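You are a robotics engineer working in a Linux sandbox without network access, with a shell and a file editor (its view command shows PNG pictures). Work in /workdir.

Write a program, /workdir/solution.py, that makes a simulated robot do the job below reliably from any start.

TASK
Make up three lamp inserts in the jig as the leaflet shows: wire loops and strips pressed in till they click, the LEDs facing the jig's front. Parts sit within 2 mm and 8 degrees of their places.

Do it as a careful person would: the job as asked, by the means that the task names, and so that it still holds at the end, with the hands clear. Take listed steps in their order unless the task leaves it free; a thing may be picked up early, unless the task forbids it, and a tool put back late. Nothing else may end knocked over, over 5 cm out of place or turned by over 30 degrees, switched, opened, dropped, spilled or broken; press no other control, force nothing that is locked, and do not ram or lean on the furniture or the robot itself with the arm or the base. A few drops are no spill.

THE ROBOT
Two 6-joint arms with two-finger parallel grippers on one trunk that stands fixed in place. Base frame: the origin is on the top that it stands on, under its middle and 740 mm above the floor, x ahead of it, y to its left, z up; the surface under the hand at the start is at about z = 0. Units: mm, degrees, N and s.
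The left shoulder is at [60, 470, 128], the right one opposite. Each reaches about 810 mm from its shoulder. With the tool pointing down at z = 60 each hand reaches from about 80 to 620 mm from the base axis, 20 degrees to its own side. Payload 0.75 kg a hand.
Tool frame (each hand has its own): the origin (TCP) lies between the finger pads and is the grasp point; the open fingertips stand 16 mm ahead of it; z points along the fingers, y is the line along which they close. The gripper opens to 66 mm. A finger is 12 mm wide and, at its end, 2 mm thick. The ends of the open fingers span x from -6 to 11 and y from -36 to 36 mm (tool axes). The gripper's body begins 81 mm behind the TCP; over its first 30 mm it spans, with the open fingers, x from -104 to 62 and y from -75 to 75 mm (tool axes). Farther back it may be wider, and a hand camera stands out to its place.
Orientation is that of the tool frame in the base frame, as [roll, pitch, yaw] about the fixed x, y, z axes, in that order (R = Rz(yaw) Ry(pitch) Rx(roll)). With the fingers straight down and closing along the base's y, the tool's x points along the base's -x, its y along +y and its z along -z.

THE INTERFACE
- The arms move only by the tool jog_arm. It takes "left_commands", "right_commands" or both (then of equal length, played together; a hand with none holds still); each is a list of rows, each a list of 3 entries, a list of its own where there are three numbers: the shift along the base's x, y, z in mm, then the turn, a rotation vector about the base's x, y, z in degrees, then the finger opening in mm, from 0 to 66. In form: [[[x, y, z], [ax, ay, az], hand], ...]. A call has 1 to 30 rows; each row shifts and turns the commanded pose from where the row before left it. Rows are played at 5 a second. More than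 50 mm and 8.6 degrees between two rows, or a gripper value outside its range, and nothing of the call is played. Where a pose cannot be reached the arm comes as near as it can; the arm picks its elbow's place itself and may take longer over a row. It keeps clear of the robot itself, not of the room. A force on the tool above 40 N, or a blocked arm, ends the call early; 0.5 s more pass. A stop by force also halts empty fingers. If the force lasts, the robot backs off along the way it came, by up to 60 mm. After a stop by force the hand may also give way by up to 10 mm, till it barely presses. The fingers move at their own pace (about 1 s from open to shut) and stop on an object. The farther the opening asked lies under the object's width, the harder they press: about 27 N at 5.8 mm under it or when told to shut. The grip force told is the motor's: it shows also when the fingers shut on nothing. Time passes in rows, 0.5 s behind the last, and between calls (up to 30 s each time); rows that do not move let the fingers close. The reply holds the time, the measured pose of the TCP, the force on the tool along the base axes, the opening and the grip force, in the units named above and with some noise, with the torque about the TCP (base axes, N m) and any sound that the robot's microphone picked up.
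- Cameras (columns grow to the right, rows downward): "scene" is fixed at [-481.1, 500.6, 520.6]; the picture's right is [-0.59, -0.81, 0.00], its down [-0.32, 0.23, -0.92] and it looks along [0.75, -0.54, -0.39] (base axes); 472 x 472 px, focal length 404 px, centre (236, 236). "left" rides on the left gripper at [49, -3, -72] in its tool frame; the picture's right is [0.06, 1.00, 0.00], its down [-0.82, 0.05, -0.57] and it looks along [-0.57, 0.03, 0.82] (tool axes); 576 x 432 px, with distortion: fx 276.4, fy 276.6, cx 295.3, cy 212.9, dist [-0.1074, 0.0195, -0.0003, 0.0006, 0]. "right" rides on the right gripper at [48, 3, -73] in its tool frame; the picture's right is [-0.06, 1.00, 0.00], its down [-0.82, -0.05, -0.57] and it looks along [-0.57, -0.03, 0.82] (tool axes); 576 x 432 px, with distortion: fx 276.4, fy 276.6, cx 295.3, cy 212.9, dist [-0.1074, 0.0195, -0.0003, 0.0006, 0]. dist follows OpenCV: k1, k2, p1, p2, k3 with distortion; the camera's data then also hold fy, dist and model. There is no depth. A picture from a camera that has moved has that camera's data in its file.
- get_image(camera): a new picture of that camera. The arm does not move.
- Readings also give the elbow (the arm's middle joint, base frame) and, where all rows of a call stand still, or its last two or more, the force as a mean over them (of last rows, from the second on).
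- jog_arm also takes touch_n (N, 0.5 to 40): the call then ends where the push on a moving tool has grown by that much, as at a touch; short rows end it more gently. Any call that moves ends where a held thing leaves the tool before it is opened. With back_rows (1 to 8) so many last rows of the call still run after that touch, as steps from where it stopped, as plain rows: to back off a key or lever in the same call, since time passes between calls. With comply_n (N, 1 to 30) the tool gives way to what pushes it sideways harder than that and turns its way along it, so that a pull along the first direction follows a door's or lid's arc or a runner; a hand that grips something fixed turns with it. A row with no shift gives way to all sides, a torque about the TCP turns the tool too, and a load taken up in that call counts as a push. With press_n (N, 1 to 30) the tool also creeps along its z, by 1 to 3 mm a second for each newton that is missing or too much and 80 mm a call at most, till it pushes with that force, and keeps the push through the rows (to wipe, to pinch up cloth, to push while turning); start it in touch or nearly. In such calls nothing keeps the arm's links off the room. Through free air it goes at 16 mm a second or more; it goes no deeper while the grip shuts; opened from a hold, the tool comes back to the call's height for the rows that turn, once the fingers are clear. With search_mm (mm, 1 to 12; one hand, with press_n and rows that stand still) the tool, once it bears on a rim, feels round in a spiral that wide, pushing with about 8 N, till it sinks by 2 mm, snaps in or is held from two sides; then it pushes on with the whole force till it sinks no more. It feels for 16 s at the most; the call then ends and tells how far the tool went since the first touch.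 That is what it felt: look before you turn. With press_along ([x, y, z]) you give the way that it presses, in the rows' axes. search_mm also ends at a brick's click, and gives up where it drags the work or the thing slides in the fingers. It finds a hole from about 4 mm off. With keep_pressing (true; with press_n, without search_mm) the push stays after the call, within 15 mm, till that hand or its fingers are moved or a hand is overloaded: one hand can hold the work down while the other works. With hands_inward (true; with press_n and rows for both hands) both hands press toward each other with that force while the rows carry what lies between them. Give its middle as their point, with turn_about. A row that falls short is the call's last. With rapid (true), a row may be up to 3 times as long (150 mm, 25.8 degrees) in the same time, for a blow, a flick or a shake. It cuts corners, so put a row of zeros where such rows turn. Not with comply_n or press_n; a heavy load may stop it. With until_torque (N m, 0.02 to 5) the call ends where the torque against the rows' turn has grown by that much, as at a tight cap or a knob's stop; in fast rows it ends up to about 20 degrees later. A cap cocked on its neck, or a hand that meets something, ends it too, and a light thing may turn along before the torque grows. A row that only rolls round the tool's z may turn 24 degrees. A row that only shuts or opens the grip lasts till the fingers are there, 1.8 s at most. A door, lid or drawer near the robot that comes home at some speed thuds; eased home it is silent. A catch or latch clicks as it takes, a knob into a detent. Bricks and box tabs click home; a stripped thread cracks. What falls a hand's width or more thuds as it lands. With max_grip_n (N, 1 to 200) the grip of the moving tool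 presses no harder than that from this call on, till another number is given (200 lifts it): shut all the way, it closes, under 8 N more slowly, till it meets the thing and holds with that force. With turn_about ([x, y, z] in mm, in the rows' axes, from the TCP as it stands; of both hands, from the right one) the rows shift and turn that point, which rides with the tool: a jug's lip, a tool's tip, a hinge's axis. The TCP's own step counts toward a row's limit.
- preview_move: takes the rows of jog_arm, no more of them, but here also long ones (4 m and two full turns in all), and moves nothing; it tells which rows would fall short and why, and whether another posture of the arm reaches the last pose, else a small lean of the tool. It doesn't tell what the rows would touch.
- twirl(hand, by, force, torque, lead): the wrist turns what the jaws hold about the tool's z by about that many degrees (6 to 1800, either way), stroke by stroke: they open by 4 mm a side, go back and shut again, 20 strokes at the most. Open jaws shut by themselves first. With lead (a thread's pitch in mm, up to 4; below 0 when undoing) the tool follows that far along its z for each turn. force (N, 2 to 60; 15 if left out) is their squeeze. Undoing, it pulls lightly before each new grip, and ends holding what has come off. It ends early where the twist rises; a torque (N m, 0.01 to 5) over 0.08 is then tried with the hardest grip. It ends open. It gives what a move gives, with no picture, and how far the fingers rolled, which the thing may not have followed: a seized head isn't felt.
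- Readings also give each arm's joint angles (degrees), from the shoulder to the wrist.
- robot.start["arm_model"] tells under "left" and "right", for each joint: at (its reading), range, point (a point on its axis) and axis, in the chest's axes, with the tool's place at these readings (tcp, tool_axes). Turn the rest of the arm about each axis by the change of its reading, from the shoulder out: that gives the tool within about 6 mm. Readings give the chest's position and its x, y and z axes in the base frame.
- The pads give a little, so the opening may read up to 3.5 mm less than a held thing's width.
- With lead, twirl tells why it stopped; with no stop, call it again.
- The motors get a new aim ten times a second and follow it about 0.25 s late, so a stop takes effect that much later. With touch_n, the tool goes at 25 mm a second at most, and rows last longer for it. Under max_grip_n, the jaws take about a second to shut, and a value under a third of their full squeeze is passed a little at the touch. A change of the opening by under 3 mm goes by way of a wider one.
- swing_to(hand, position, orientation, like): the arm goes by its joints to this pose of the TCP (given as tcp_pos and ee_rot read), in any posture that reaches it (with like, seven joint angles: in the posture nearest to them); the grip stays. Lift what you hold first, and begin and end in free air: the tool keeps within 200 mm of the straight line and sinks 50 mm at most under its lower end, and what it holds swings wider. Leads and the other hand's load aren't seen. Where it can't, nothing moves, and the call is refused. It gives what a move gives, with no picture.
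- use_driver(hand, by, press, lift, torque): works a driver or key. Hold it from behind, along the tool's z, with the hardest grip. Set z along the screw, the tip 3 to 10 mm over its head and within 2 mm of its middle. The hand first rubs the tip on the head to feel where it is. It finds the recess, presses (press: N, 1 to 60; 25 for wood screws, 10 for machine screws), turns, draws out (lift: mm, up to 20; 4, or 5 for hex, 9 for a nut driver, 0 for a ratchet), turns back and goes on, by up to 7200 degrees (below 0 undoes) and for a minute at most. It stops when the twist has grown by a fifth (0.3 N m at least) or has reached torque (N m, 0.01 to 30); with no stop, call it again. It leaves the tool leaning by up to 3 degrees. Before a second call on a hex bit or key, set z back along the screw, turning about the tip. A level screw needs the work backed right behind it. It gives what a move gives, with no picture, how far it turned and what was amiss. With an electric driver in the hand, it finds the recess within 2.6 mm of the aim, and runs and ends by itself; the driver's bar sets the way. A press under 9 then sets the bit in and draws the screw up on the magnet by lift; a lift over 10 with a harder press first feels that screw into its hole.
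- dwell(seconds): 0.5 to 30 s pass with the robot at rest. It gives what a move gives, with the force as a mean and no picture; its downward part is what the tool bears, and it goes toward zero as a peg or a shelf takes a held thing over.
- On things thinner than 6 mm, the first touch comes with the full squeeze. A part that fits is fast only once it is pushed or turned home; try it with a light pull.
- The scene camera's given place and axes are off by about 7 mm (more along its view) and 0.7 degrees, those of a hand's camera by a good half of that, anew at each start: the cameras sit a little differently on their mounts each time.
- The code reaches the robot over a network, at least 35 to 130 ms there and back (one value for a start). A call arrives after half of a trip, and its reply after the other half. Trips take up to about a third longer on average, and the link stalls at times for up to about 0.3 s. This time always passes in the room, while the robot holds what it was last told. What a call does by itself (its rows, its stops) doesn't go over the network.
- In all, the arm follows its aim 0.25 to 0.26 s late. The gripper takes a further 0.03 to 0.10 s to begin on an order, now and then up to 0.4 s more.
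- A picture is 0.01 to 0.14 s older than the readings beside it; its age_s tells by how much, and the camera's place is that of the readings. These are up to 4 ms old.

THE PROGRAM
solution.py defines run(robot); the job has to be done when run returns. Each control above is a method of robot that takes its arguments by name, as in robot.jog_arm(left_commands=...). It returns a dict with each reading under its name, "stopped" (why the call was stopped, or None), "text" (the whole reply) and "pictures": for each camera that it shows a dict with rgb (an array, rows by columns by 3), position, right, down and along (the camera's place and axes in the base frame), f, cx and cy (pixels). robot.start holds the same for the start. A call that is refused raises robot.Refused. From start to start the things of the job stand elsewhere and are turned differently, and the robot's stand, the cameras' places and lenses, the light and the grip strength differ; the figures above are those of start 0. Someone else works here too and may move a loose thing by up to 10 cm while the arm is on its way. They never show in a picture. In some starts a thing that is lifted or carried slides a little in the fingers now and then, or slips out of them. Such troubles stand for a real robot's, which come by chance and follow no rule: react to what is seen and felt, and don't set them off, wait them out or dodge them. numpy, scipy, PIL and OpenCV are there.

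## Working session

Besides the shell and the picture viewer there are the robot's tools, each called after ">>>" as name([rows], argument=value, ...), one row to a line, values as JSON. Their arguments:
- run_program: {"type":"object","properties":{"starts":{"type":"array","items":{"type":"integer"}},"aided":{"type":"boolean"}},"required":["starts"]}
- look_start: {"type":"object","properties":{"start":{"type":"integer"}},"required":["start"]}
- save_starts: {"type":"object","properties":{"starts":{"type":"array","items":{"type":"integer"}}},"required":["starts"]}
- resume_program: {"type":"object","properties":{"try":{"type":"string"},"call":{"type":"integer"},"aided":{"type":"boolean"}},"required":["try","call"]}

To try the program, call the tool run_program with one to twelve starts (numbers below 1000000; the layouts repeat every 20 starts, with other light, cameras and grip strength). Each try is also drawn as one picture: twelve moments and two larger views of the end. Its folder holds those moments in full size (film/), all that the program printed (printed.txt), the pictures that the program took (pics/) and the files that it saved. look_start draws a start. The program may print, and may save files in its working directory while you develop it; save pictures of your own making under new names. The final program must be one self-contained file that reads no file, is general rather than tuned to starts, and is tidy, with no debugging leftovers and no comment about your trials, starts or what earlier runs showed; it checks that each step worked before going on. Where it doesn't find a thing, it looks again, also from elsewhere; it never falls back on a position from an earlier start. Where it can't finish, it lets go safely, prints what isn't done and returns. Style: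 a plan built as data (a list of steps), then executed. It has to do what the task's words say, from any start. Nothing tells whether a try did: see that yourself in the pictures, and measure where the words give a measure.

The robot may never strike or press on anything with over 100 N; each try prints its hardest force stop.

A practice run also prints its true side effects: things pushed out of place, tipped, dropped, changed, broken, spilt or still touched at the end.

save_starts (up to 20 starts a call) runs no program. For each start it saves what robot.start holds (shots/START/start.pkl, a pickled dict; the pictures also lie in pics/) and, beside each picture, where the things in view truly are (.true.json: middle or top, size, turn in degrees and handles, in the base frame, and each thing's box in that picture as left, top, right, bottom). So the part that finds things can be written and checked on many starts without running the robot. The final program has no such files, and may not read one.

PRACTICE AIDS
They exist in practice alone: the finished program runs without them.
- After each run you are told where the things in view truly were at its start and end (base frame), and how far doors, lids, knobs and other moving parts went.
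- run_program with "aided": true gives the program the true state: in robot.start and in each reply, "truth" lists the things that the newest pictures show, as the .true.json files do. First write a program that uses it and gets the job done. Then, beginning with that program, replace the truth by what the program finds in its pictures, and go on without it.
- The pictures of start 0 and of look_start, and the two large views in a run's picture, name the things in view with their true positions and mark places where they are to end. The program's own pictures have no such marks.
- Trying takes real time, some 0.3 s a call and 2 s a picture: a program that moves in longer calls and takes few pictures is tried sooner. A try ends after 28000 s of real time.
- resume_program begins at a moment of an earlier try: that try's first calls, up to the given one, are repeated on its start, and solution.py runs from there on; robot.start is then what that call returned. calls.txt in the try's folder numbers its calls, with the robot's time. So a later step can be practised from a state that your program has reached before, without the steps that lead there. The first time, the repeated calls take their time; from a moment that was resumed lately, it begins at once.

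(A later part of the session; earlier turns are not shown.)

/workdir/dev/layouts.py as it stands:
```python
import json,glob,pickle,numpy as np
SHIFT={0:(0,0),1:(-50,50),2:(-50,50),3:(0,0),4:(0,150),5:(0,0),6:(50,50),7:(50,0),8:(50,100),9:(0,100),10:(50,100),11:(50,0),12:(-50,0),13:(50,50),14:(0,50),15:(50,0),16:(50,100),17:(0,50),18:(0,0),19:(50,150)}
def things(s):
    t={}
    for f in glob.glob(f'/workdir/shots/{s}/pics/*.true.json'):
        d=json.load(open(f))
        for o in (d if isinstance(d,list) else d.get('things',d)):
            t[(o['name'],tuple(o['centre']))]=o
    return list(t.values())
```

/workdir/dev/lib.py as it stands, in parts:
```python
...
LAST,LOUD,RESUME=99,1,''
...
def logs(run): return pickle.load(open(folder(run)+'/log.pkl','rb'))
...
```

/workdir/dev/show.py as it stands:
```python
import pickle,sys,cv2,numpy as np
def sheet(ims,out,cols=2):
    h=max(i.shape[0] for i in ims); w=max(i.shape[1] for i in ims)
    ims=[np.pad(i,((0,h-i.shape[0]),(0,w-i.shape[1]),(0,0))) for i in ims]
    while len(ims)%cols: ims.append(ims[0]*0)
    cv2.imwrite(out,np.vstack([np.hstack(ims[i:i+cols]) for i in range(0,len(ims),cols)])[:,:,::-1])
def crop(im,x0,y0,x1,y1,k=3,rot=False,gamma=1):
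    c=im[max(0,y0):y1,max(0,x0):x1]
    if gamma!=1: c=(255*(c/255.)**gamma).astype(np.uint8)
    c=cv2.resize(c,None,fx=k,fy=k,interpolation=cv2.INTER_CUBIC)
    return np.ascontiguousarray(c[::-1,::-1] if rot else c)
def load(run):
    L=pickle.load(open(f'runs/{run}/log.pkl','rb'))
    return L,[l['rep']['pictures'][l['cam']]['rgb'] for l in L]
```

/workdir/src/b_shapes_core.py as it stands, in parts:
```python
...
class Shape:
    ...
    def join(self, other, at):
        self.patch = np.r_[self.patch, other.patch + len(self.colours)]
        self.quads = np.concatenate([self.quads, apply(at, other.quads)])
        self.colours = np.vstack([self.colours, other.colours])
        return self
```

```bash
cd /workdir; cat src/i_bench.py
```

```text
# ---------------------------------------------------------------- the bench as a whole

DOWN = np.diag([-1.0, 1.0, -1.0])
ALOFT, TABLE = 350.0, box(-2000, 2000, -2000, 2000, -100, 0)
# side, bearing and distance from the shoulder, lean of the tool, and its roll
LOOKOUTS = [("left", -45, 380, 30, 150), ("left", -10, 260, 0, 45), ("left", -50, 320, 0, -45),
            ("right", 60, 330, 10, 0), ("right", 40, 260, 0, 0), ("right", 30, 380, 30, -150),
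            ("left", -60, 340, 10, 0), ("left", 0, 260, 30, -150), ("left", -75, 300, 0, -90),
            ("right", 70, 380, 15, -150), ("left", -20, 400, 25, 90), ("left", -40, 260, 0, 120)]
# each fixture, what stands in it, where, and how loosely
FIXTURES = [(JIG, RING, RINGS, (0.2, 0.2, 0.1, 0.1, 0.1, 0.3)), (LOOP_RACK, LOOP, LOOP_HOLDERS, (0.5, 0.7, 0.1, 2, 4, 2)),
            (STRIP_RACK, STRIP, STRIP_HOLDERS, (0.7, 0.4, 0.1, 1.6, 1, 2))]
NEXT_WORKPLACE = [box(-90, 400, -700, -190, 0, 110), box(110, 400, -700, -230, 0, 280)]
WANDER = np.array([0.5, 0.5, 0.7, 1.3, 1.3, 1.3])
RESTS = {"left": (-10, 260, 0, 0), "right": (15, 260, 0, 0)}


def aloft(side, bearing, distance, lean, roll):
    facing = turn(Z * bearing)
    return pose(SHOULDER[side] * [1, 1, 0] + facing @ (distance, 0, ALOFT), facing @ turn(Y * -lean) @ DOWN @ turn(Z * roll))


class Bench:
    """The two arms and all that is known of the things around them."""

    def __init__(self, robot):
        self.belief = Belief()
        self.arms = {side: Arm(robot, self.belief, side) for side in SHOULDER}
        self.things, self.photos, self.lost = [], [], []
        self.walls = [box(-900, 900, 595, 900, 0, 900)]
        self.unknown = [box(240, 900, -900, 900, 30, 305), box(-900, 900, -900, 900, 30, 100)]

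    def all(self, kind):
        return [thing for thing in self.things if thing.kind is kind]

    def add(self, kind, local, sigmas, parent=None):
        self.things.append(Thing(kind, self.belief, local, sigmas, parent))
        return self.things[-1]

    def loose(self, kind):
        """The parts of a kind that lie on the table or stand in their rack."""
        return [part for part in self.all(kind) if part.parent is None or getattr(part.parent, "kind", None) in (LOOP_RACK, STRIP_RACK)]

    def forget(self, part):
        self.lost.append((part.kind, part.at[:3, 3] * [1, 1, 0]))
        self.things.remove(part)

    def held(self, arm):
        return next((thing for thing in self.things if thing.parent is arm.pinch), None)

    # ---- moving

    def other(self, arm):
        return next(each for each in self.arms.values() if each is not arm)

    def obstacles(self, without=()):
        """The boxes of all that stands still."""
        boxes = [placed(thing.at, thing.kind.boxes) for thing in self.things if thing not in without]
        return np.concatenate([ROBOT_BOXES, self.walls + self.unknown, *boxes])

    def room(self, arm, others=None):
        """What an arm has to keep clear of, with the other arm where it is or in each of some postures."""
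        other, held = self.other(arm), self.held(arm)
        frames = links(other.side, np.reshape(other.joints if others is None else others, (-1, 6)))
        boxes = [placed(frames[n], parts).reshape(-1, 4, 4) for n, parts in {**ARM_BOXES, 5: self.hand(other)}.items()]
        return Room(arm.side, np.concatenate([self.obstacles([held]), [TABLE], *boxes]), self.hand(arm))

    def hand(self, arm):
        held = self.held(arm)
        return [*hand_boxes(arm.opening), *(placed(inv(arm.at) @ held.at, held.kind.boxes) if held else ())]

    def make_room(self, arm, *tools):
        """Parks the other arm if it is near any of these poses of an arm."""
        postures = inverse(arm.side, np.array(tools))
        if (self.room(arm).clearance(postures) < np.minimum(self.room(arm, []).clearance(postures), 20)).any():
            self.park(self.other(arm))

    def reach(self, arm, tool):
        """Takes the tool to a pose by a free way. Tells whether there is one."""
        room, goal = self.room(arm), inverse(arm.side, tool)
        path = room.route(arm.joints, goal) if room.clearance(goal)[0] >= 0 else None
        if path is not None:
            arm.follow(path)
        return path is not None

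    def travel(self, arm, tool):
        if not self.reach(arm, tool):
            self.park(self.other(arm))
            if not self.reach(arm, tool):
                raise Trouble(f"the {arm.side} arm has no free way")

    def rise(self, arm):
        """Takes a hand straight up over all that stands on the bench, leaning it outward as far as that takes."""
        here, across = arm.at, turn(Z * arm.joints[0]) @ Y
        tools = [pose((*here[:2, 3], max(here[2, 3], ALOFT)), turn(-across * lean) @ here[:3, :3]) for lean in range(0, 60, 10)]
        arm.glide(max(tools, key=lambda tool: min(in_range(inverse(arm.side, tool)), 12)), 0.7)

    def look_out(self, side, *lookout):
        self.travel(self.arms[side], aloft(side, *lookout))
        return self.arms[side].photo()

    def park(self, arm):
        rest = aloft(arm.side, *RESTS[arm.side])
        if np.abs(inverse(arm.side, rest) - arm.joints).max() > 8:
            self.reach(arm, rest)

    def vantage(self, arm, place, height, bearing, distances, others=None):
        """A pose from which a free hand's camera sees a place, or None.

        It looks from about `height` degrees over the place and `bearing` degrees to either side of its x axis.
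        """
        heading, lean, roll, aside, distance = np.array(list(itertools.product(
            range(0, 360, 15), range(0, 81, 10), (0, 180), (12, 25, 38), distances)), float).T
        tools = about(2, heading) @ about(1, -lean) @ pose(rotation=DOWN) @ about(2, roll)
        sights = (tools @ about(1, -aside))[:, :3, 2]
        tools[:, :3, 3] = place[:3, 3] - sights * distance[:, None] - tools[:, :3, :3] @ arm.camera.local[:3, 3]
        joints, seen = inverse(arm.side, tools), -sights @ place[:3, :3]
        over = np.degrees(np.arcsin(np.clip(seen[:, 2], -1, 1))) - height
        beside = np.degrees(np.abs(np.arctan2(seen[:, 1], seen[:, 0]))) - bearing
        cost = distance / 40 + np.square(over / 12) + np.square(beside / 20) + np.linalg.norm(joints - arm.joints, axis=1) / 150
        likely = np.flatnonzero((in_range(joints) > 5) & (np.abs(over - 3) < 20) & (np.abs(beside) < 51))
        gap = self.room(arm, others).clearance(joints[likely])
        if not (gap > 18).any():
            return None
        best = likely[np.argmin(np.where(gap > 18, cost[likely] - gap / 8, np.inf))]
        DEBUG(1, "vantage", distance[best], over[best] + height, beside[best] + bearing, lean[best], roll[best], aside[best], gap[likely == best], joints[best])
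        return tools[best]

    def outlooks(self, place):
        """Photos of the table round a place, from ever new sides."""
        for arm in self.arms.values():
            arm.opening = arm.opening if self.held(arm) else WIDE
        arms = sorted(self.arms.values(), key=lambda arm: norm(place - SHOULDER[arm.side]))
        self.park(arms[1])
        toward = SHOULDER[arms[0].side] - place
        sides = np.degrees(np.arctan2(toward[1], toward[0])) + np.array([0, 100, -100, 180])
        plans = [(arm, flat(*place, yaw)) for arm in arms for yaw in sides] + [(self.arms[each[0]], each) for each in LOOKOUTS]
        for arm, aim in plans:
            tool = aloft(*aim) if isinstance(aim, tuple) else self.vantage(arm, aim, 65, 0, (280, 340, 400))
            if tool is not None and self.reach(arm, tool):
                self.look(arm, *self.all(JIG))
                yield self.photo

    # ---- seeing

    def scenery(self, photo, shape, at, without=()):
        """The other things that show near a shape, with their poses in the camera's frame."""
        def bounds(points):
            pixels = photo.pixels(points)
            return pixels.min(0), pixels.max(0)

        (low, high), camera, bodies = bounds(apply(at, shape.corners)), inv(photo.at), []
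        for thing in self.things:
            if thing not in without and thing.kind is not LEAFLET:
                there = camera @ thing.at
                points = apply(there, thing.kind.shape.corners)
                first, last = bounds(points)
                if points[:, 2].max() > 20 and (first < high + 8).all() and (last > low - 8).all():
                    bodies.append((thing.kind.shape, there))
        return bodies

    def measure(self, photo, thing, least=0.3):
        """Matches a thing where it is expected, and learns from that. Tells whether it was there."""
        guess, doubt = self.belief.expect(photo, thing)
        found = locate(photo, thing.kind.shape, guess, doubt, self.scenery(photo, thing.kind.shape, guess, [thing]))
        good = found.score > least and self.belief.learn(photo, thing, found.at, noise_of(found, thing.kind))
        DEBUG(3, "measure", photo, thing, guess, doubt, found, good)
        return good

    def look(self, arm, *things):
        """Takes a photo and measures these things in it. Tells for each whether it was there."""
        self.photo = arm.photo()
        self.photo.hide_fingers(self.other(arm))
        for each in self.arms.values():
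            gone, each.last_look = np.abs(each.read - each.last_look), each.read
            self.belief.loosen(each.depends[:6], 0.02 + 0.015 * np.sqrt(gone) + 0.003 * norm(gone) * WANDER)
        return [self.measure(self.photo, thing) for thing in things]

    def calibrate_mount(self, arm, photos):
        found = fit_fingers(photos, photos[0].width, inv(arm.camera.local))
        if found is None or not self.belief.learn(arm.camera, arm, found, spread(0.3, 0.1, 0.35, 0.15, 0.25, 0.15)):
            raise Trouble(f"the {arm.side} camera doesn't show its fingers")
        for photo in photos:
            photo.hide_fingers()

    def find_fixture(self, kind, parts, seats, sigmas):
        """Looks for a fixture in the photos, and adds it with the parts that stand in it."""
        yaws, whole = np.arange(-40, 41, 4), Shape().join(kind.shape, np.eye(4))
        for seat in seats if parts is RING else ():
            whole.join(parts.shape, seat)

        def seek(photo, guess, doubt):
            return locate(photo, whole, guess, doubt, [(parts.shape, guess @ seat) for seat in seats if parts is not RING])

        hints = [(score, at, photo) for photo in self.photos for score, at in peaks(votes(photo, kind, yaws), yaws, kind.height, 2)]
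        tried = [(score, seek(photo, inv(photo.at) @ at, spread(4, 4, 8, 1.2, 1.2, 2)), at, photo)
                 for score, at, photo in sorted(hints, key=lambda hint: -hint[0])[:4]]
        score, found, at, photo = max(tried, key=lambda each: each[0] * each[1].score)
        DEBUG(1, kind.name, [(round(t[0], 2), round(t[1].score, 2), t[2][:2, 3]) for t in tried])
        if score < 0.2 or found.score < 0.25:
            return
        fixture = self.add(kind, at, STANDING)
        for seat in seats:
            self.add(parts, seat, sigmas, fixture)
        self.belief.learn(photo, fixture, found.at, noise_of(found, kind))
        for other in self.photos:
            if other is not photo and extent(other, whole, inv(other.at) @ fixture.at)[1] > 0.55:
                found = seek(other, *self.belief.expect(other, fixture))
                if found.score > 0.3:
                    self.belief.learn(other, fixture, found.at, noise_of(found, kind))

    def find_leaflet(self):
        yaws = np.arange(-36, 37, 2)
        score, at = peaks(sum(votes(photo, LEAFLET, yaws) for photo in self.photos), yaws, 0, 1)[0]
        DEBUG(1, "leaflet", score)
        if score > 0.6:
            self.add(LEAFLET, at, STANDING)

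    def find_walls(self):
        """Takes all that lies beyond the table's far and left edges for walls."""
        wood = np.array([layer(photo, "wood", 0) for photo in self.photos])
        seen, wooden = (~np.isnan(wood)).sum(0), np.nansum(wood, 0)
        xs, ys = GRID[:, 0, 0], GRID[0, :, 1]

        def edge(places, seen, wooden):
            return places[(wooden > 0.45 * seen) & (wooden > 12)].max(initial=595)

        left = edge(ys, seen[xs > 150][:100].sum(0), wooden[xs > 150][:100].sum(0))
        far = edge(xs, seen[:, (ys > 330) & (ys < left)].sum(1), wooden[:, (ys > 330) & (ys < left)].sum(1))
        self.walls = [box(-900, 1200, left + 4, 1200, 0, 900), box(far + 4, 1200, -1200, 1200, 0, 900)]

    def recognise_cap(self, photo, near, without=()):
        """Matches a cap that stands near a place, whichever way it is turned."""
        camera, reach = inv(photo.at), 9 * photo.f / norm(near - photo.at[:3, 3])
        around = self.scenery(photo, CAP.shape, camera @ pose(near), without)
        shrink = max(1.0, extent(photo, CAP.shape, camera @ pose(near))[0] / 40)
        slid = [slide(photo, CAP.shape, camera @ flat(*near, yaw), reach, shrink, around) for yaw in range(0, 360, 15)]
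        first, second = sorted(slid, key=lambda each: -each[1])[:2]
        guesses = first[0], first[0] @ flat(0, 0, 0, 180), second[0]
        return max((locate(photo, CAP.shape, guess, spread(0.5, 0.5, 0.5, 0.5, 0.5, 4), around) for guess in guesses),
                   key=lambda found: found.score)

    def find_caps(self, photos):
        """Adds the caps on the table that show in these photos and aren't known yet."""
        taken = covered(self.obstacles(), 12)
        hints = [(score, at[:3, 3], photo) for photo in photos for score, at in peaks(votes(photo, CAP, [0]) * ~taken, [0], 0, 4)]
        hints.sort(key=lambda hint: norm(hint[1] - hint[2].at[:3, 3]) / max(hint[0], 0.01))
        for score, near, photo in hints:
            if score > 0.35 and len(self.all(CAP)) < 3 and all(norm(cap.at[:3, 3] - near) > 35 for cap in self.all(CAP)):
                found = self.recognise_cap(photo, near)
                DEBUG(1, "cap", round(score, 2), round(found.score, 2), (photo.at @ found.at)[:3, 3], yaw_of(photo.at @ found.at))
                if found.score > 0.68:
                    self.belief.learn(photo, self.add(CAP, flat(*near, yaw_of(photo.at @ found.at)), STANDING), found.at, noise_of(found, CAP))

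    def survey(self):
        """Looks over the bench from one lookout after another, until all that the job needs is found."""
        for arm in self.arms.values():
            arm.swing(arm.read)
        for arm in self.arms.values():
            self.rise(arm)
        for lookout in LOOKOUTS[:6]:
            self.photos.append(self.look_out(*lookout))
        for arm in self.arms.values():
            self.calibrate_mount(arm, [photo for photo in self.photos if photo.arm is arm])
        fresh = self.photos
        for lookout in [*LOOKOUTS[6:], None]:
            for fixture in FIXTURES:
                if not self.all(fixture[0]):
                    self.find_fixture(*fixture)
            if not self.all(LEAFLET):
                self.find_leaflet()
            self.find_walls()
            self.find_caps(fresh)
            if lookout is None or len(self.all(CAP)) == 3 and all(self.all(kind) for kind in (JIG, LOOP_RACK, STRIP_RACK, LEAFLET)):
                break
            fresh = [self.look_out(*lookout)]
            self.photos = self.photos + fresh
        missing = [kind.name for kind in (JIG, LOOP_RACK, STRIP_RACK, LEAFLET) if not self.all(kind)]
        if missing:
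            raise Trouble("not found: " + ", ".join(missing))
        self.unknown = list(placed(self.all(LOOP_RACK)[0].at, NEXT_WORKPLACE))
```

```bash
cd /workdir; ls runs | tail -12; cat dev/n.sh; cat dev/seen.py; cat dev/pics.py; cat dev/lib.py; cat dev/ed.py; cat dev/exp.sh
```

```text
019_start1
019_start19
019_start7
020_start0
021_start1
021_start14
021_start2
021_start3
021_start4
021_start5
021_start6
021_start7
#!/bin/bash
# n.sh RUN FIRST LAST [grep -v pattern]
awk -v a=$2 -v b=$3 '{c=substr($1,2)+0; if (c>=a && c<=b) print}' /workdir/runs/$1/notes.txt | grep -vE "heard None None|${4:-dq \[}" | sed 's/  */ /g; s/\[ /[/g; s/ noise .*//' | cut -c1-${5:-170}
# seen.py RUN FIRST LAST [kind] : overlays of the measurements between two calls
exec(open('/workdir/dev/lib.py').read())
L,M=logs(sys.argv[1]); ims=[]
for m in M:
    if int(sys.argv[2])<=m[0]<=int(sys.argv[3]) and (len(sys.argv)<5 or m[1] in sys.argv[4].split(',')):
        ims.append(lab(overlay(view_of(L,m[0]),[(KINDS[m[1]].shape,m[3])],size=230),f'{m[0]} {m[1]} {m[4]:.2f} {m[5]}'))
sheet(ims,'/workdir/view/a.png',3)
# pics.py RUN call,call.. [x0 y0 x1 y1 k] : raw pictures; several RUN:calls may be joined with +
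exec(open('/workdir/dev/lib.py').read())
ims=[]
for part in sys.argv[1].split('+'):
    run,calls=part.split(':'); L,M=logs(run)
    for c in map(int,calls.split(',')):
        im=L[c][2]['pictures'][L[c][1]['camera']]['rgb']
        if len(sys.argv)>3: im=crop(im,*map(int,sys.argv[3:8]),gamma=.8)
        ims.append(lab(im.copy(),f'{run[-3:]} {c}'))
sheet(ims,'/workdir/view/a.png',int(sys.argv[2]))
import pickle,time,sys,os,json,glob
for f in sorted(glob.glob('/workdir/src/*.py')): exec(compile(open(f).read(),f,'exec'))
LAST,LOUD,RESUME=99,1,''
for f in ('dev/show.py','dev/layouts.py','dev/harness.py'): exec(open('/workdir/'+f).read())
t=open('/workdir/dev/tools.py').read()
exec(t[t.index('def overlay'):t.index('def light_blob')]); exec(t[t.index('def calibrate'):t.index('def crude_mask')]); exec(t[t.index('def tcp_of'):])
KINDS={v.name:v for v in list(globals().values()) if isinstance(v,Kind)}
def folder(run): return glob.glob(f'/workdir/runs/{run}*')[0]
def logs(run): return pickle.load(open(folder(run)+'/log.pkl','rb'))
def view_of(L,call):
    n,k,r=L[call]; return View(r['pictures'][k['camera']])
def sub(p,*pairs):
    s=open(p).read()
    for a,b in pairs:
        assert s.count(a)==1,(p,a,s.count(a))
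        s=s.replace(a,b)
    open(p,'w').write(s)
def cut(p,first,last,new):
    s=open(p).read(); a=s.index(first); b=s.index(last,a) if last else len(s)
    open(p,'w').write(s[:a]+new+s[b:])
#!/bin/bash
cd /workdir; { cat src/*.py; echo; echo "LAST, LOUD, RESUME = 99, ${2:-0}, '${3}'"; cat dev/harness.py dev/$1; } > solution.py; python3 -m py_compile solution.py
```

```bash
cd /workdir; tail -20 runs/021_start4/printed.txt; dev/n.sh 021_start4 336 400 'dq \[|step \[|settled' 200 | head -90
```

```text
strip in the left ring: the strip doesn't go in
strip in the left ring: the strip doesn't go in
strip in the left ring: the strip doesn't sit right
strip in the left ring: the fingers didn't get hold of the strip
strip in the left ring: the fingers didn't get hold of the strip
strip in the left ring: the fingers didn't get hold of the strip
[972] NOT DONE 12
calls 972 pics 227 wall 1601 cpu 92
[336] see strip rack True 0.76 inn [1.4 -1.42 -1.69 -0.8 -0.95 0.38] prior [1.72 1.98 1.5 0.48 0.42 0.53]
[336] see strip True 0.66 inn [-0.69 -0.15 0.24 0.55 -0.76 -4.94] prior [0.96 0.52 0.66 1.62 1.03 2.03]
[338] see strip rack True 0.77 inn [1.29 5.6 2.18 2.04 0.18 0.2 ] prior [2.15 1.86 1.54 0.48 0.52 0.44]
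[338] see strip True 0.87 inn [0.52 -0.29 1.33 -1.09 -1.05 1.98] prior [0.61 1.15 1.1 0.94 0.88 1.45]
[340] see strip rack True 0.91 inn [-0.22 2.32 1.99 1.43 0.28 -0. ] prior [0.48 1.02 0.97 0.34 0.32 0.34]
[340] see strip True 0.89 inn [0.34 -0.35 0.33 -0.43 -0.46 2.2 ] prior [0.33 0.86 0.85 0.81 0.58 1.22]
[342] shut 0.60 28.90 [-0.38 0.7 0.12 -0.16 0.41 -0.29]
[343] vantage 195.00 28.13 29.88 50.00 0.00 12.00 [30.] [89.3 57.61 29.4 -44.84 69.08 66.82]
[346] see cap True 0.60 inn [1.56 -0.47 0.77 0.16 -0.65 1.07] prior [2.41 2.29 3.37 0.8 0.76 1.24]
[346] see loop True 0.86 inn [-0.68 -0.05 -0.07 0.1 0.56 -0.35] prior [1.04 0.73 0.88 1.09 1.01 1.5 ]
[346] see loop True 0.84 inn [-0.52 -0.05 -0.27 0.33 0.1 -0.2 ] prior [1.01 0.7 0.87 1.08 0.99 1.42]
[346] see strip True 0.72 inn [2.71 3.34 3.17 0.69 -0.39 0.47] prior [2.49 3.19 2.33 2.54 0.87 0.9 ]
[347] see cap False 0.00 inn [0. 0. 0. 0. 0. 0.] prior [1.8 1.39 1.09 0.61 0.69 0.89]
[347] see loop False 0.00 inn [0. 0. 0. 0. 0. 0.] prior [1.79 1.45 1.14 1.05 1.03 1.41]
[347] see loop False 0.00 inn [0. 0. 0. 0. 0. 0.] prior [1.79 1.39 1.13 1.01 0.98 1.29]
[347] see strip True 0.81 inn [-0.18 -0.17 1.74 -0.44 0. 0.49] prior [0.64 1.07 1.03 0.82 0.61 0.62]
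[347] doubt True [1.55 0.98 0.91 0.83 0.71 1.05] pinch [-1.68 0.02 0.07 -0.14 -0.53 0.07]
[350] see cap True 0.63 inn [-0.05 0.34 0.12 0.11 -0.07 0.54] prior [0.99 0.59 0.79 0.54 0.58 0.73]
[350] see loop True 0.82 inn [-0.39 0.41 0.16 0.92 0.44 0.04] prior [0.83 0.56 0.68 0.97 0.92 1.27]
[350] see loop True 0.84 inn [-0.4 -0.09 -0.25 -0.08 -0.18 -0.17] prior [0.82 0.57 0.69 0.93 0.86 1.15]
[350] see strip True 0.77 inn [2.49 1.95 2.04 0.25 -0.59 0.76] prior [1.71 1.3 1.02 1.04 0.58 0.81]
[351] see cap False 0.00 inn [0. 0. 0. 0. 0. 0.] prior [1.43 1.2 0.91 0.56 0.64 0.8 ]
[351] see loop True 0.43 inn [7.61 4.78 3.61 0.67 0.16 -0.26] prior [1.43 1.26 0.96 1. 0.99 1.36]
[351] see loop False 0.10 inn [-0.45 -0.19 -0.5 0.13 -0.12 -0.09] prior [0.57 0.86 0.67 0.92 0.9 1.11]
[351] see strip True 0.78 inn [-0.12 -0.58 -0.65 -0.36 -0.07 0.47] prior [0.19 0.78 0.57 0.65 0.23 0.56]
[351] doubt True [0.47 0.44 0.45 0.72 0.65 0.89] pinch [-1.06 0.04 0.47 -0.12 -1. 0.08]
[353] see cap True 0.64 inn [-0.51 0.02 -0.15 -0.01 -0.18 0.32] prior [0.83 0.5 0.71 0.47 0.5 0.59]
[353] see loop True 0.79 inn [-0.27 0.22 -0.09 0.08 0.18 0. ] prior [0.73 0.48 0.59 0.9 0.86 1.1 ]
[353] see loop True 0.84 inn [-0.16 -0.14 -0.17 -0.41 -0.08 -0.5 ] prior [0.71 0.49 0.61 0.86 0.8 1. ]
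[353] see strip True 0.68 inn [2.57 0.88 1.39 0.08 -0.77 1.18] prior [0.85 1.06 0.75 0.98 0.52 0.72]
[354] see cap False 0.00 inn [0. 0. 0. 0. 0. 0.] prior [0.63 0.82 0.6 0.51 0.6 0.7 ]
[354] see loop False 0.03 inn [-0.57 -0.45 0.03 -0.15 0. 0.42] prior [0.59 0.83 0.6 0.95 0.93 1.15]
[354] see loop False 0.16 inn [-1.4 -0.15 -0.24 0.14 -0.53 0.14] prior [0.65 0.86 0.65 0.87 0.87 1.02]
[354] see strip True 0.77 inn [-0.08 0.27 -0.59 -0.12 -0.13 0.51] prior [0.15 0.78 0.57 0.64 0.21 0.53]
[354] doubt True [0.55 0.45 0.46 0.68 0.62 0.84] pinch [-0.84 0.05 0.44 -0.17 -0.71 0.05]
[355] press 0 [1.49 -0.73 -5.82 -0.81 -0.88 -0.11] False [-1.8, -0.2, 0.8]
[356] press 0 [1.4 -0.11 -3.89 -0.67 -0.9 0.15] False [-0.3, 0.1, 1.6]
[357] press 0 [0.92 0.39 -2.12 -0.56 -0.82 0.28] False [-0.4, 0.4, 1.9]
[358] press 0 [0.55 0.87 -0.37 -0.45 -0.81 0.34] False [-1.5, -0.1, 1.1]
[359] press 0 [0.07 1.34 1.64 -0.36 -0.71 0.54] False [-1.8, 0.2, 2.1]
[360] press 0 [-1. 1.95 4.2 -0.15 -0.6 0.6 ] False [-1.6, -0.5, 1.5]
[361] press 0 [-1.3 2.66 4.7 0.04 -0.79 0.51] False [-2.1, 1.0, 5.7]
[362] press 3 [-0.83 2.94 4.92 -0.02 -0.44 1.25] False [-3.4, -0.3, 8.9]
[363] press 6 [-0.83 2.3 4.86 -0.53 0.43 2.61] False [-3.7, -0.3, 16.5]
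[364] press 9 [-0.19 0.55 5.23 -1.38 0.75 3.56] False [-1.9, -0.8, 21.5]
[365] press 12 [-0. -3.09 5.94 -2.69 1.08 4.73] False [0.2, -0.4, 27.5]
[366] press 12 [-2.05 -6.78 6.89 -2.79 2.18 5.06] False [3.7, -3.6, 33.2]
[367] eased [-1.82 -7.78 6.27 -2.82 2.16 5.08] False [-2.4, 1.4, 4.7]
[368] see cap True 0.52 inn [-0.99 -0.34 1.06 -0.02 -0.83 -0.05] prior [0.76 0.46 0.66 0.42 0.46 0.52]
[368] see loop True 0.73 inn [-0.31 0.19 0.37 0.22 0.03 -0.06] prior [0.69 0.45 0.56 0.87 0.84 1.08]
[368] see loop True 0.83 inn [-0.26 -0.28 0.52 -0.8 0.09 -0.62] prior [0.67 0.46 0.56 0.8 0.76 0.9 ]
[368] see strip True 0.62 inn [-1.99 6.33 3.01 5.86 0.53 0.82] prior [0.95 1.29 0.89 1.15 0.52 0.71]
[369] see cap False 0.17 inn [0.82 -1.41 -1.4 -0.25 -0.18 0.45] prior [0.74 0.83 0.67 0.5 0.59 0.68]
[369] see loop True 0.44 inn [0.49 -0.36 -0.63 -0.3 1.06 -0.88] prior [0.71 0.84 0.68 0.93 0.92 1.14]
[369] see loop True 0.44 inn [-1.05 0.27 -0.53 0.15 -0.09 -0.37] prior [0.47 0.81 0.62 0.83 0.82 0.96]
[369] see strip True 0.80 inn [0.76 -0.05 -0.1 0.97 -0.85 0.08] prior [0.16 0.84 0.64 0.75 0.21 0.51]
[369] doubt True [0.34 0.5 0.49 0.76 0.56 0.8 ] pinch [-1.31 0.04 0.83 0.02 -5.6 -0.14]
[372] see cap True 0.62 inn [-0.68 -0.28 0.29 -0.09 -0.27 -0.08] prior [0.73 0.43 0.64 0.39 0.42 0.48]
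[372] see loop True 0.80 inn [-0.23 0.06 0.21 0.21 0.12 0.14] prior [0.64 0.42 0.52 0.82 0.76 0.95]
[372] see loop True 0.84 inn [-0.29 -0.23 -0.01 -0.05 0. -0.13] prior [0.62 0.43 0.51 0.74 0.71 0.81]
[372] see strip True 0.67 inn [2.48 2.97 0.99 2.84 -0.83 1.13] prior [0.82 1.12 0.83 1.04 0.5 0.69]
[373] see cap False 0.00 inn [0. 0. 0. 0. 0. 0.] prior [0.62 0.82 0.58 0.47 0.55 0.63]
[373] see loop False 0.28 inn [2.02 0.39 -0.41 -0.08 0.22 0.56] prior [0.59 0.82 0.59 0.87 0.82 0.99]
[373] see loop False 0.10 inn [-1.68 -0.77 -0.68 -0.04 -0.26 0.09] prior [0.62 0.84 0.59 0.79 0.81 0.9 ]
[373] see strip True 0.76 inn [0.4 -0.03 -0.78 0.29 -0.54 0.09] prior [0.15 0.78 0.62 0.67 0.2 0.49]
[373] doubt True [0.55 0.46 0.45 0.68 0.56 0.78] pinch [-0.84 0.04 0.87 0.12 -7.26 -0.24]
[375] see cap True 0.66 inn [-0.43 -0.13 0. -0.06 -0.12 0.04] prior [0.7 0.41 0.62 0.36 0.4 0.44]
[375] see loop True 0.84 inn [-0.16 0.03 0.18 0.13 0.07 0.17] prior [0.62 0.4 0.5 0.8 0.75 0.94]
[375] see loop True 0.86 inn [-0.12 -0.3 -0.04 -0.44 -0.09 -0.5 ] prior [0.6 0.4 0.49 0.71 0.69 0.76]
[375] see strip True 0.67 inn [1.89 1.31 1.9 1. -0.49 1.1 ] prior [0.9 1.08 0.77 0.99 0.5 0.68]
[376] see cap False 0.00 inn [0. 0. 0. 0. 0. 0.] prior [0.73 0.85 0.61 0.45 0.54 0.63]
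[376] see loop True 0.41 inn [1.91 -0.43 -1.59 0.51 -0.62 -0.35] prior [0.7 0.85 0.63 0.84 0.81 0.98]
[376] see loop False 0.20 inn [-1.68 -1.4 -1.5 0.66 -1.1 -0.38] prior [0.47 0.78 0.58 0.75 0.78 0.86]
[376] see strip True 0.81 inn [0.25 0.42 -0.18 0.25 -0.44 0.17] prior [0.15 0.74 0.59 0.64 0.2 0.48]
[376] doubt True [0.42 0.42 0.43 0.64 0.54 0.75] pinch [-0.43 0.04 0.84 0.21 -7.37 -0.35]
[379] press 0 [0.31 -0.9 -4.91 0.08 -0.64 -0.09] False [-3.8, 1.1, 1.4]
[380] press 0 [0.4 -0.43 -2.4 0.09 -0.95 -0.01] False [-2.5, 1.9, 1.6]
[381] press 0 [1.16 -0.38 1.29 0.03 -1.13 0.5 ] False [-4.3, 0.7, 1.8]
[382] press 0 [0.71 0.27 4.62 0.06 -1.23 0.69] False [-3.0, -0.3, 0.9]
[383] press 0 [-0.43 0.6 6.38 0.12 -1.03 0.84] False [-2.1, 1.2, 2.7]
[384] press 0 [-0.12 0.93 8.88 0.15 -1.26 1.03] False [-3.8, 1.4, 0.8]
[385] press 0 [-0.55 0.41 12. -0.06 -1.86 0.57] False [-2.6, 1.1, 2.5]
[386] press 0 [-1.04 1.52 12.89 0.09 -1.94 0.7 ] False [-5.0, 3.7, 6.8]
[387] press 0 [-1.68 3.01 13.2 0.58 -1.98 0.73] False [-5.1, 3.9, 8.7]
[388] press 3 [-1.26 3.28 13.2 0.52 -1.99 0.89] False [-2.2, 1.0, 9.4]
[389] press 6 [-1.55 2.82 13.42 -0.15 -1.05 2.46] False [-3.5, -0.5, 16.6]
[390] press 9 [-1.49 1.61 13.41 -1.15 -0.53 3.84] False [-1.6, -1.9, 20.9]
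[391] press 12 [-1.54 -2.91 13.38 -2.73 1.73 4.94] False [4.1, -2.7, 23.8]
[392] eased [-1.16 -4.09 12.92 -3.04 1.67 4.8 ] False [-0.5, 0.6, 1.7]
[393] see cap True 0.44 inn [-1.35 0.42 0.72 0.09 -0.41 -0.16] prior [0.67 0.4 0.6 0.34 0.38 0.41]
```

```bash
cd /workdir; python3 dev/pics.py 021_start4:353,354,368,369 2
```

```text
(no output)
```

View /workdir/view/a.png

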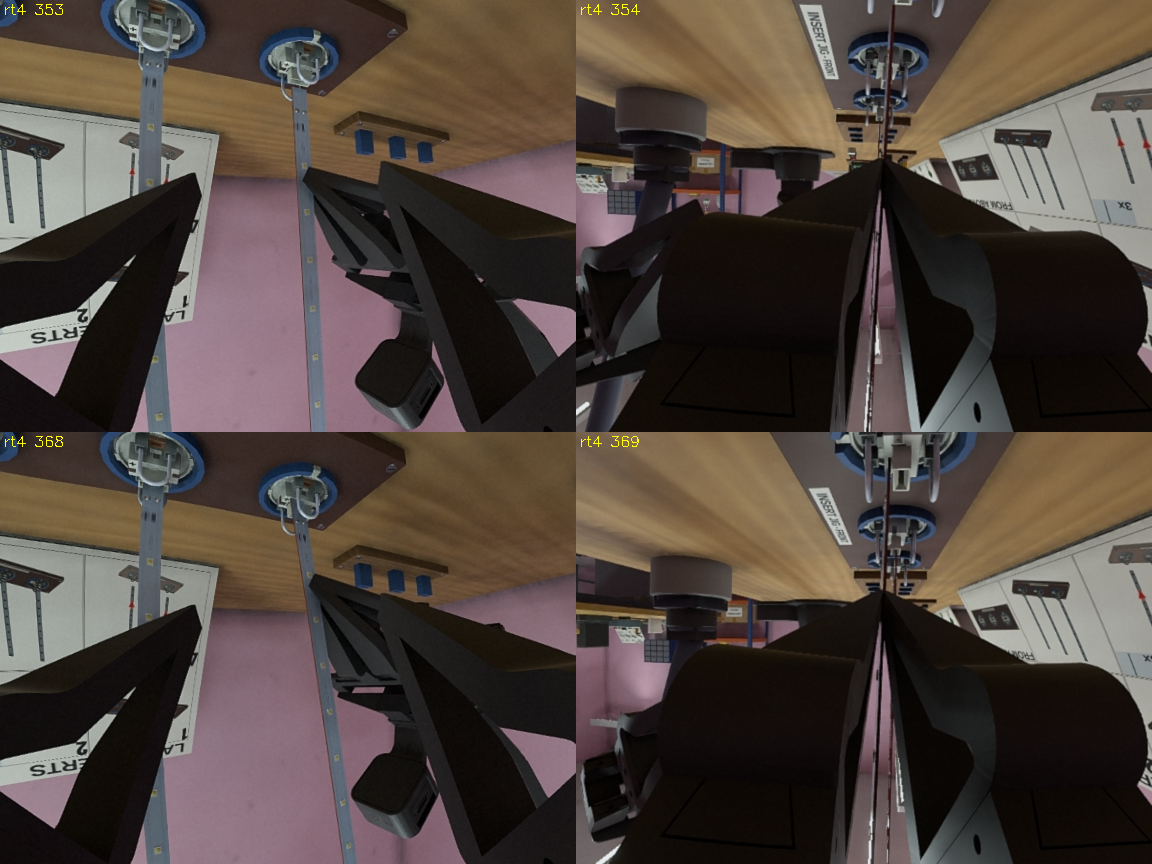

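```bash
cd /workdir; cat > dev/pops.py <<'EOF'
# pops.py RUN... : one line per press that clicked
import sys,glob,re
for run in sys.argv[1:]:
  for d in sorted(glob.glob(f'/workdir/runs/{run}*')):
    try: lines=open(d+'/notes.txt').read().split('\n')
    except Exception: continue
    step='';last=None;ev=[];ease=None;ch=''
    for l in lines:
        c=l.split()[0] if l.split() else ''
        l=re.sub(r' +',' ',l).replace('[ ','[')
        if ' == ' in l: step=' '.join(l.split()[2:5])
        if ' chosen ' in l: ch=l.split()[4][0]
        if ' heard ' in l and 'None None' not in l: ev.append(c+re.sub(r'heard|None|[ \[\]\']','',l.split(' ',1)[1])[:14])
        if ' press ' in l: last=l.split(' press ')[1]
        if ' eased ' in l: ease=l.split(' eased ')[1]
        if ' seated ' in l:
            if 'loop' in step or 'strip' in step:
                f=lambda s:' '.join(f'{float(x):4.1f}' for x in re.findall(r'-?\d+\.?\d*',s[s.index('['):s.index(']')]))
                if len(ev)>1 or '-a' in sys.argv: print(d[-6:].replace('tart',''),step[:8],ch,'F',last.split()[0],f(last),'|',f(ease),' '.join(ev))
            ev=[]
EOF
python3 dev/pops.py 018 019 020 021 | cut -c1-200; echo; python3 dev/pops.py 021_start1 021_start6 -a | cut -c1-150 | head -30
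```

```text
s0 4 fit_lo r F 3  0.0  1.1  0.2  1.0  1.6  0.1 | -0.3  0.7 -0.1  0.9  1.7  0.1 [135]snap [136]pop
s0 5 fit_lo r F 0  0.2 -1.1 -0.8  1.4  1.2 -0.0 | -0.1 -0.9 -0.9  1.5  1.2 -0.0 [181]snap [182]pop
s2 8 back l r F 0 -0.8 -2.4  2.1 -0.0 -0.2  0.3 | -0.4 -2.0  2.3  0.1 -0.2  0.2 [232]snap [233]pop [235]snap [241]pop [242]snap
s3 7 front  r F 0 -0.6  0.1  0.1  0.1 -0.4 -0.3 | -0.5 -0.3  0.3  0.1 -0.2 -0.6 [170]snap [172]pop
s4 12 strip l F 0 -0.8  4.1 -6.7  0.6 -2.5  0.5 | -0.0  4.2 -5.7  0.4 -2.2  1.1 [395]pop [912]snap [913]pop [923]snap [924]pop [929]snap
s5 10 strip l F 0  0.5 -0.7  0.8 -3.0 -0.9  0.2 |  0.2 -0.7  1.2 -3.0 -0.7  0.4 [256]pop [489]snap

s1 4 back l r F 0 -0.2  0.4  1.8  0.5 -0.2 -0.3 | -0.4  0.5  2.3  0.5 -0.2 -0.3 [108]snap
s1 5 front  r F 0  0.9  0.6  0.2  1.4 -0.3  0.0 |  0.9  0.6 -0.3  1.4 -0.4  0.1 [130]snap
s1 6 back l r F 0  0.8 -2.5  1.5 -0.2 -0.2 -0.3 |  0.6 -2.5  2.4 -0.2 -0.2 -0.3 [153]snap
s1 7 front  r F 0  0.3 -1.8  1.5 -1.1 -0.5 -0.8 |  0.1 -1.5  1.6 -1.1 -0.4 -1.0 [178]snap
s1 8 back l r F 0  1.1 -0.6  0.8  0.6 -0.1 -0.9 |  1.1 -0.7  0.8  0.6  0.1 -1.8 [197]snap
s1 9 front  r F 0  0.6  0.3  0.6 -0.2 -0.5 -0.4 |  0.4  0.2  0.6 -0.2 -0.4 -0.7 [222]snap
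s1 10 strip l F 3 -2.4  0.1  0.5  0.3  0.8  0.5 | -2.0 -0.2  0.6  0.4  1.3  1.1 [253]snap
s1 11 strip l F 0 -0.3  0.9 -0.3  0.3 -1.5  0.9 | -0.2  0.7 -0.4  0.2 -1.4  1.1 [291]snap
s1 12 strip l F 0 -0.2  0.1  0.8  0.5 -1.3  0.3 | -0.4 -0.0  0.8  0.6 -0.8  0.8 [324]snap
14 4 back l r F 0  0.0  0.1  0.9  0.6 -0.2 -0.4 |  0.6  0.6  0.6  0.8 -0.2 -0.8 [111]snap
14 5 front  r F 0  0.3 -1.1  0.5  0.3 -0.2  0.2 |  0.2 -0.9  0.4  0.4 -0.1  0.1 [133]snap
14 6 back l r F 0  0.8 -1.5  0.1  0.3 -0.2 -0.1 |  0.8 -1.3  0.5  0.3 -0.2 -0.2 [155]snap
14 7 front  r F 0  0.3 -0.8  1.1  0.5 -0.4 -0.1 |  0.2 -0.3  0.9  0.7 -0.5  0.1 [174]snap
14 8 back l r F 0 -0.0  0.3  1.0  0.9 -0.3 -0.3 | -0.0  0.4  0.9  1.0 -0.3 -0.4 [195]snap
14 9 front  r F 0  0.0 -1.3  0.9  0.5  0.2 -0.6 |  0.1 -1.4  0.9  0.5  0.2 -1.1 [213]snap
14 10 strip l F 3 -0.4  0.9  0.1  0.8 -0.4  0.6 | -0.2  0.7  0.1  0.7 -0.4  0.6 [246]snap
14 11 strip l F 3  0.6  0.5 -0.4 -0.5 -0.5  0.4 | -0.0  0.6 -0.6 -0.6 -0.4  0.4 [276]snap
14 12 strip l F 0 -1.0  0.6 -1.7 -0.3 -0.9 -0.4 | -0.3  0.2 -1.2 -0.4 -0.8 -0.1 [302]snap
s6 4 back l r F 0 -0.6 -2.5  1.0  1.3 -1.1  0.3 | -0.6 -2.2  1.4  1.4 -0.8 -0.0 [114]snap
s6 5 front  r F 0 -0.9 -2.3 -1.6  0.8  0.8 -0.3 | -0.5 -1.6 -1.2  1.0  1.1 -1.0 [145]snap
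s6 6 back l r F 0 -0.5 -0.8  0.7  0.4 -0.1 -0.6 | -0.4 -0.7  0.4  0.5  0.2 -1.2 [169]snap
s6 7 front  r F 3 -0.4  1.2  1.7  0.2  1.1 -0.1 | -0.6  1.1  1.7  0.2  1.3 -0.4 [207]snap
s6 8 back l r F 0 -0.4 -0.4 -0.1  0.3  0.1  0.1 | -0.3 -0.5  0.4  0.3  0.2  0.0 [226]snap
s6 9 front  r F 0  0.5  0.9 -1.2  0.2  0.4  0.2 |  0.6  1.2 -1.2  0.3  0.3  0.4 [250]snap
s6 10 strip l F 0 -0.0 -0.5 -0.4 -0.9 -1.0  0.9 | -0.2 -0.7 -0.4 -1.1 -0.6  1.2 [285]snap
s6 11 strip l F 0  0.2 -0.7  0.3  0.3 -1.3  0.4 |  0.3 -0.4  0.3  0.2 -1.3  0.5 [312]snap
s6 12 strip l F 0 -1.1  1.4 -2.0 -0.2 -0.7 -0.2 |  0.0  0.7 -1.2 -0.5 -0.8  0.1 [343]snap
```

```bash
cd /workdir; cat > dev/raw.py <<'EOF'
# raw.py RUN FIRST LAST side
exec(open('/workdir/dev/lib.py').read())
L,M=logs(sys.argv[1]); side=sys.argv[4]
for c in range(int(sys.argv[2]),int(sys.argv[3])+1):
    n,k,r=L[c]
    rows=k.get(side+'_commands')
    s=''
    if rows: s=f"d={np.sum([x[0] for x in rows],0)} r={np.sum([x[1] for x in rows],0)} g={rows[-1][2]}"
    print(c,n[:3],s,'|',r.get(side+'_tcp_pos'),r.get(side+'_ee_rot'),r.get(side+'_ft_force'),r.get(side+'_gripper_width'),r.get('heard'))
EOF
python3 dev/raw.py 021_start3 165 173 right; python3 dev/raw.py 021_start2 229 236 right;  dev/n.sh 021_start3 163 175 'dq \[|step \[|settled'
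```

```text
165 get  | None None None None None
166 jog d=[  2.99  -7.5  -28.26] r=[-2.27  0.81  0.42] g=0.0 | [258.9, -0.4, 61.6] [-179.7, 16.3, -88.4] [-0.3, 1.7, 2.5] 1.3 None
167 get  | None None None None None
168 jog d=[-1.67  2.14  0.99] r=[0.09 0.35 0.38] g=0.0 | [258.2, -0.9, 60.2] [-179.9, 16.1, -88.2] [-2.0, -2.7, 1.3] 1.3 None
169 jog d=[ 0.47 -0.86 -6.82] r=[-0.65  0.21 -0.28] g=0.0 | [257.7, -1.5, 53.8] [179.8, 15.6, -88.1] [-1.7, -3.5, 2.5] 1.3 None
170 jog d=[ 0.22  0.67 -2.82] r=[0.   0.05 0.01] g=0.0 | [258.2, -1.1, 51.5] [179.8, 15.5, -88.1] [-2.0, -3.8, 2.8] 1.3 snap
171 jog d=[ 0.43 -0.72  3.9 ] r=[ 0.1  -0.36  0.25] g=0.0 | [257.9, -0.7, 51.2] [180.0, 15.4, -87.8] [1.6, 2.4, 0.1] 1.3 None
172 jog d=[0. 0. 0.] r=[0. 0. 0.] g=8.9 | [258.2, 0.1, 51.4] [-179.9, 15.7, -87.9] [1.8, 2.4, 0.8] 8.8 pop
173 jog d=[ 3.65 -6.89 43.85] r=[ 1.45 -0.92 -0.17] g=8.9 | [259.8, -10.9, 81.9] [-179.8, 15.4, -87.6] [-0.8, 0.0, -4.7] 8.8 None
229 get  | None None None None None
230 jog d=[ -0.65  -2.35 -13.22] r=[-1.65  0.61 -0.23] g=0.0 | [233.0, -43.3, 52.3] [179.9, 13.6, -87.4] [-0.8, -2.4, 1.7] 1.3 None
231 jog d=[ 1.    0.89 -2.43] r=[ 0.08 -0.17 -0.06] g=0.0 | [233.3, -41.8, 50.2] [180.0, 13.9, -87.3] [-1.0, 0.0, 3.7] 1.3 None
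232 jog d=[ 0.31  1.49 -2.09] r=[ 0.29 -0.1   0.02] g=0.0 | [233.1, -41.4, 47.6] [-180.0, 13.8, -87.1] [-1.9, -4.0, 4.6] 1.3 snap
233 jog d=[-0.37 -0.63  3.07] r=[ 0.11 -0.28  0.46] g=0.0 | [233.1, -41.5, 47.4] [-179.8, 13.7, -86.7] [0.2, 0.1, 1.1] 1.3 pop
234 get  | None None None None None
235 jog d=[ 1.8   3.2  22.26] r=[ 1.13 -0.68  0.25] g=0.0 | [232.6, -42.3, 59.4] [-179.7, 13.6, -86.3] [1.8, 1.5, -4.4] 1.3 snap
236 get  | None None None None None
[165] see cap True 0.69 inn [-1.43 -0.16 0.5 -0.33 0.55 1.13] prior [3.45 3.25 3.5 0.88 0.84 1.29]
[165] see loop True 0.79 inn [0.32 1.57 0.47 1.15 -0.36 -0.21] prior [0.26 1.42 1.21 2.5 0.64 0.65]
[165] doubt True [0.39 0.96 1.25 2.29 0.71 0.8 ] pinch [0.67 0.04 0.25 -0.14 0.52 0.14]
[167] see cap True 0.72 inn [0.09 -0.15 -0.54 -0.02 -0.03 0.22] prior [0.43 0.49 0.84 0.44 0.44 0.5 ]
[167] see loop True 0.81 inn [0.11 0.24 0.15 -0.77 0.09 -0.12] prior [0.22 0.98 1.12 2.39 0.57 0.63]
[167] doubt True [0.26 0.91 1.18 2.14 0.63 0.72] pinch [0.83 0.06 0.31 -0.17 0.33 0.18]
[169] press 0 [-0.13 0.37 -2.24 0.01 -0.44 -0.37] False [-1.7, -3.5, 2.5]
[170] heard snap None
[170] press 0 [-0.62 0.08 0.05 0.13 -0.41 -0.3 ] True [-2.0, -3.8, 2.8]
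[171] eased [-0.45 -0.29 0.35 0.15 -0.17 -0.59] True [1.6, 2.4, 0.1]
[172] heard pop None
[174] see cap True 0.71 inn [0.07 -0.21 0.16 -0.17 -0.01 0.24] prior [0.49 0.51 0.67 0.36 0.34 0.37]
[174] see loop True 0.87 inn [-0.35 -0.22 0.11 -0.47 0.27 0.16] prior [0.44 0.5 0.68 1.05 1.04 2.03]
[174] seated False [True] [-0.13 -0.05 0.04 0.03 -0.04 0.34]
[174] TROUBLE the loop doesn't sit right
[174] chosen loop 0.00 left [256.69 -0.23 16.02] 1.90 0.00
```

```bash
cd /workdir; cat > dev/raw_head.py <<'EOF'
import numpy as np
class R:
    def __init__(s, robot, side): s.r=robot; s.side=side; s.w=0; s.g=0; s.show('start',robot.start)
    def show(s,name,r):
        k=s.side
        print(name, r.get(k+'_tcp_pos'), r.get(k+'_ee_rot'), r.get(k+'_ft_force'), r.get(k+'_gripper_width'), r.get('heard') or '', r.get('stopped') or '')
        return r.get('heard')
    def go(s,d,g=None,rot=(0,0,0)):
        if g is not None: s.g=g
        d=np.array(d,float); rot=np.array(rot,float)
        rows=[[(d/2).tolist(),(rot/2+[0,0,0.7]).tolist(),s.g],[(d/2).tolist(),(rot/2-[0,0,0.7]).tolist(),s.g]] if d.any() or rot.any() else [[[0,0,0],[0,0,0],s.g]]
        return s.show(f'{d} {rot if rot.any() else ""} {s.g}', s.r.jog_arm(**{s.side+'_commands':rows}))
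EOF
cat dev/raw_head.py > solution.py; cat >> solution.py <<'EOF'
def run(robot):
    a=R(robot,'right')
    a.go([0,0,-2.5]); a.go([0,0,2.5]); a.go([0.43,-0.72,3.9],rot=(0.1,-0.36,0.25))
    a.go([0,0,0],8.9)
    a.go([0,0,0],0)
    for i in range(6): a.go([0,0,1])
    robot.get_image(camera='right')
    a.go([0,0,-7])
    for d in ([1,0,0],[-1,0,0],[0,1,0],[0,-1,0]):
        for i in range(3):
            if a.go(np.array(d)*3): break
        a.go(-np.array(d)*3*(i+1)); 
EOF
```

```text
(no output)
```

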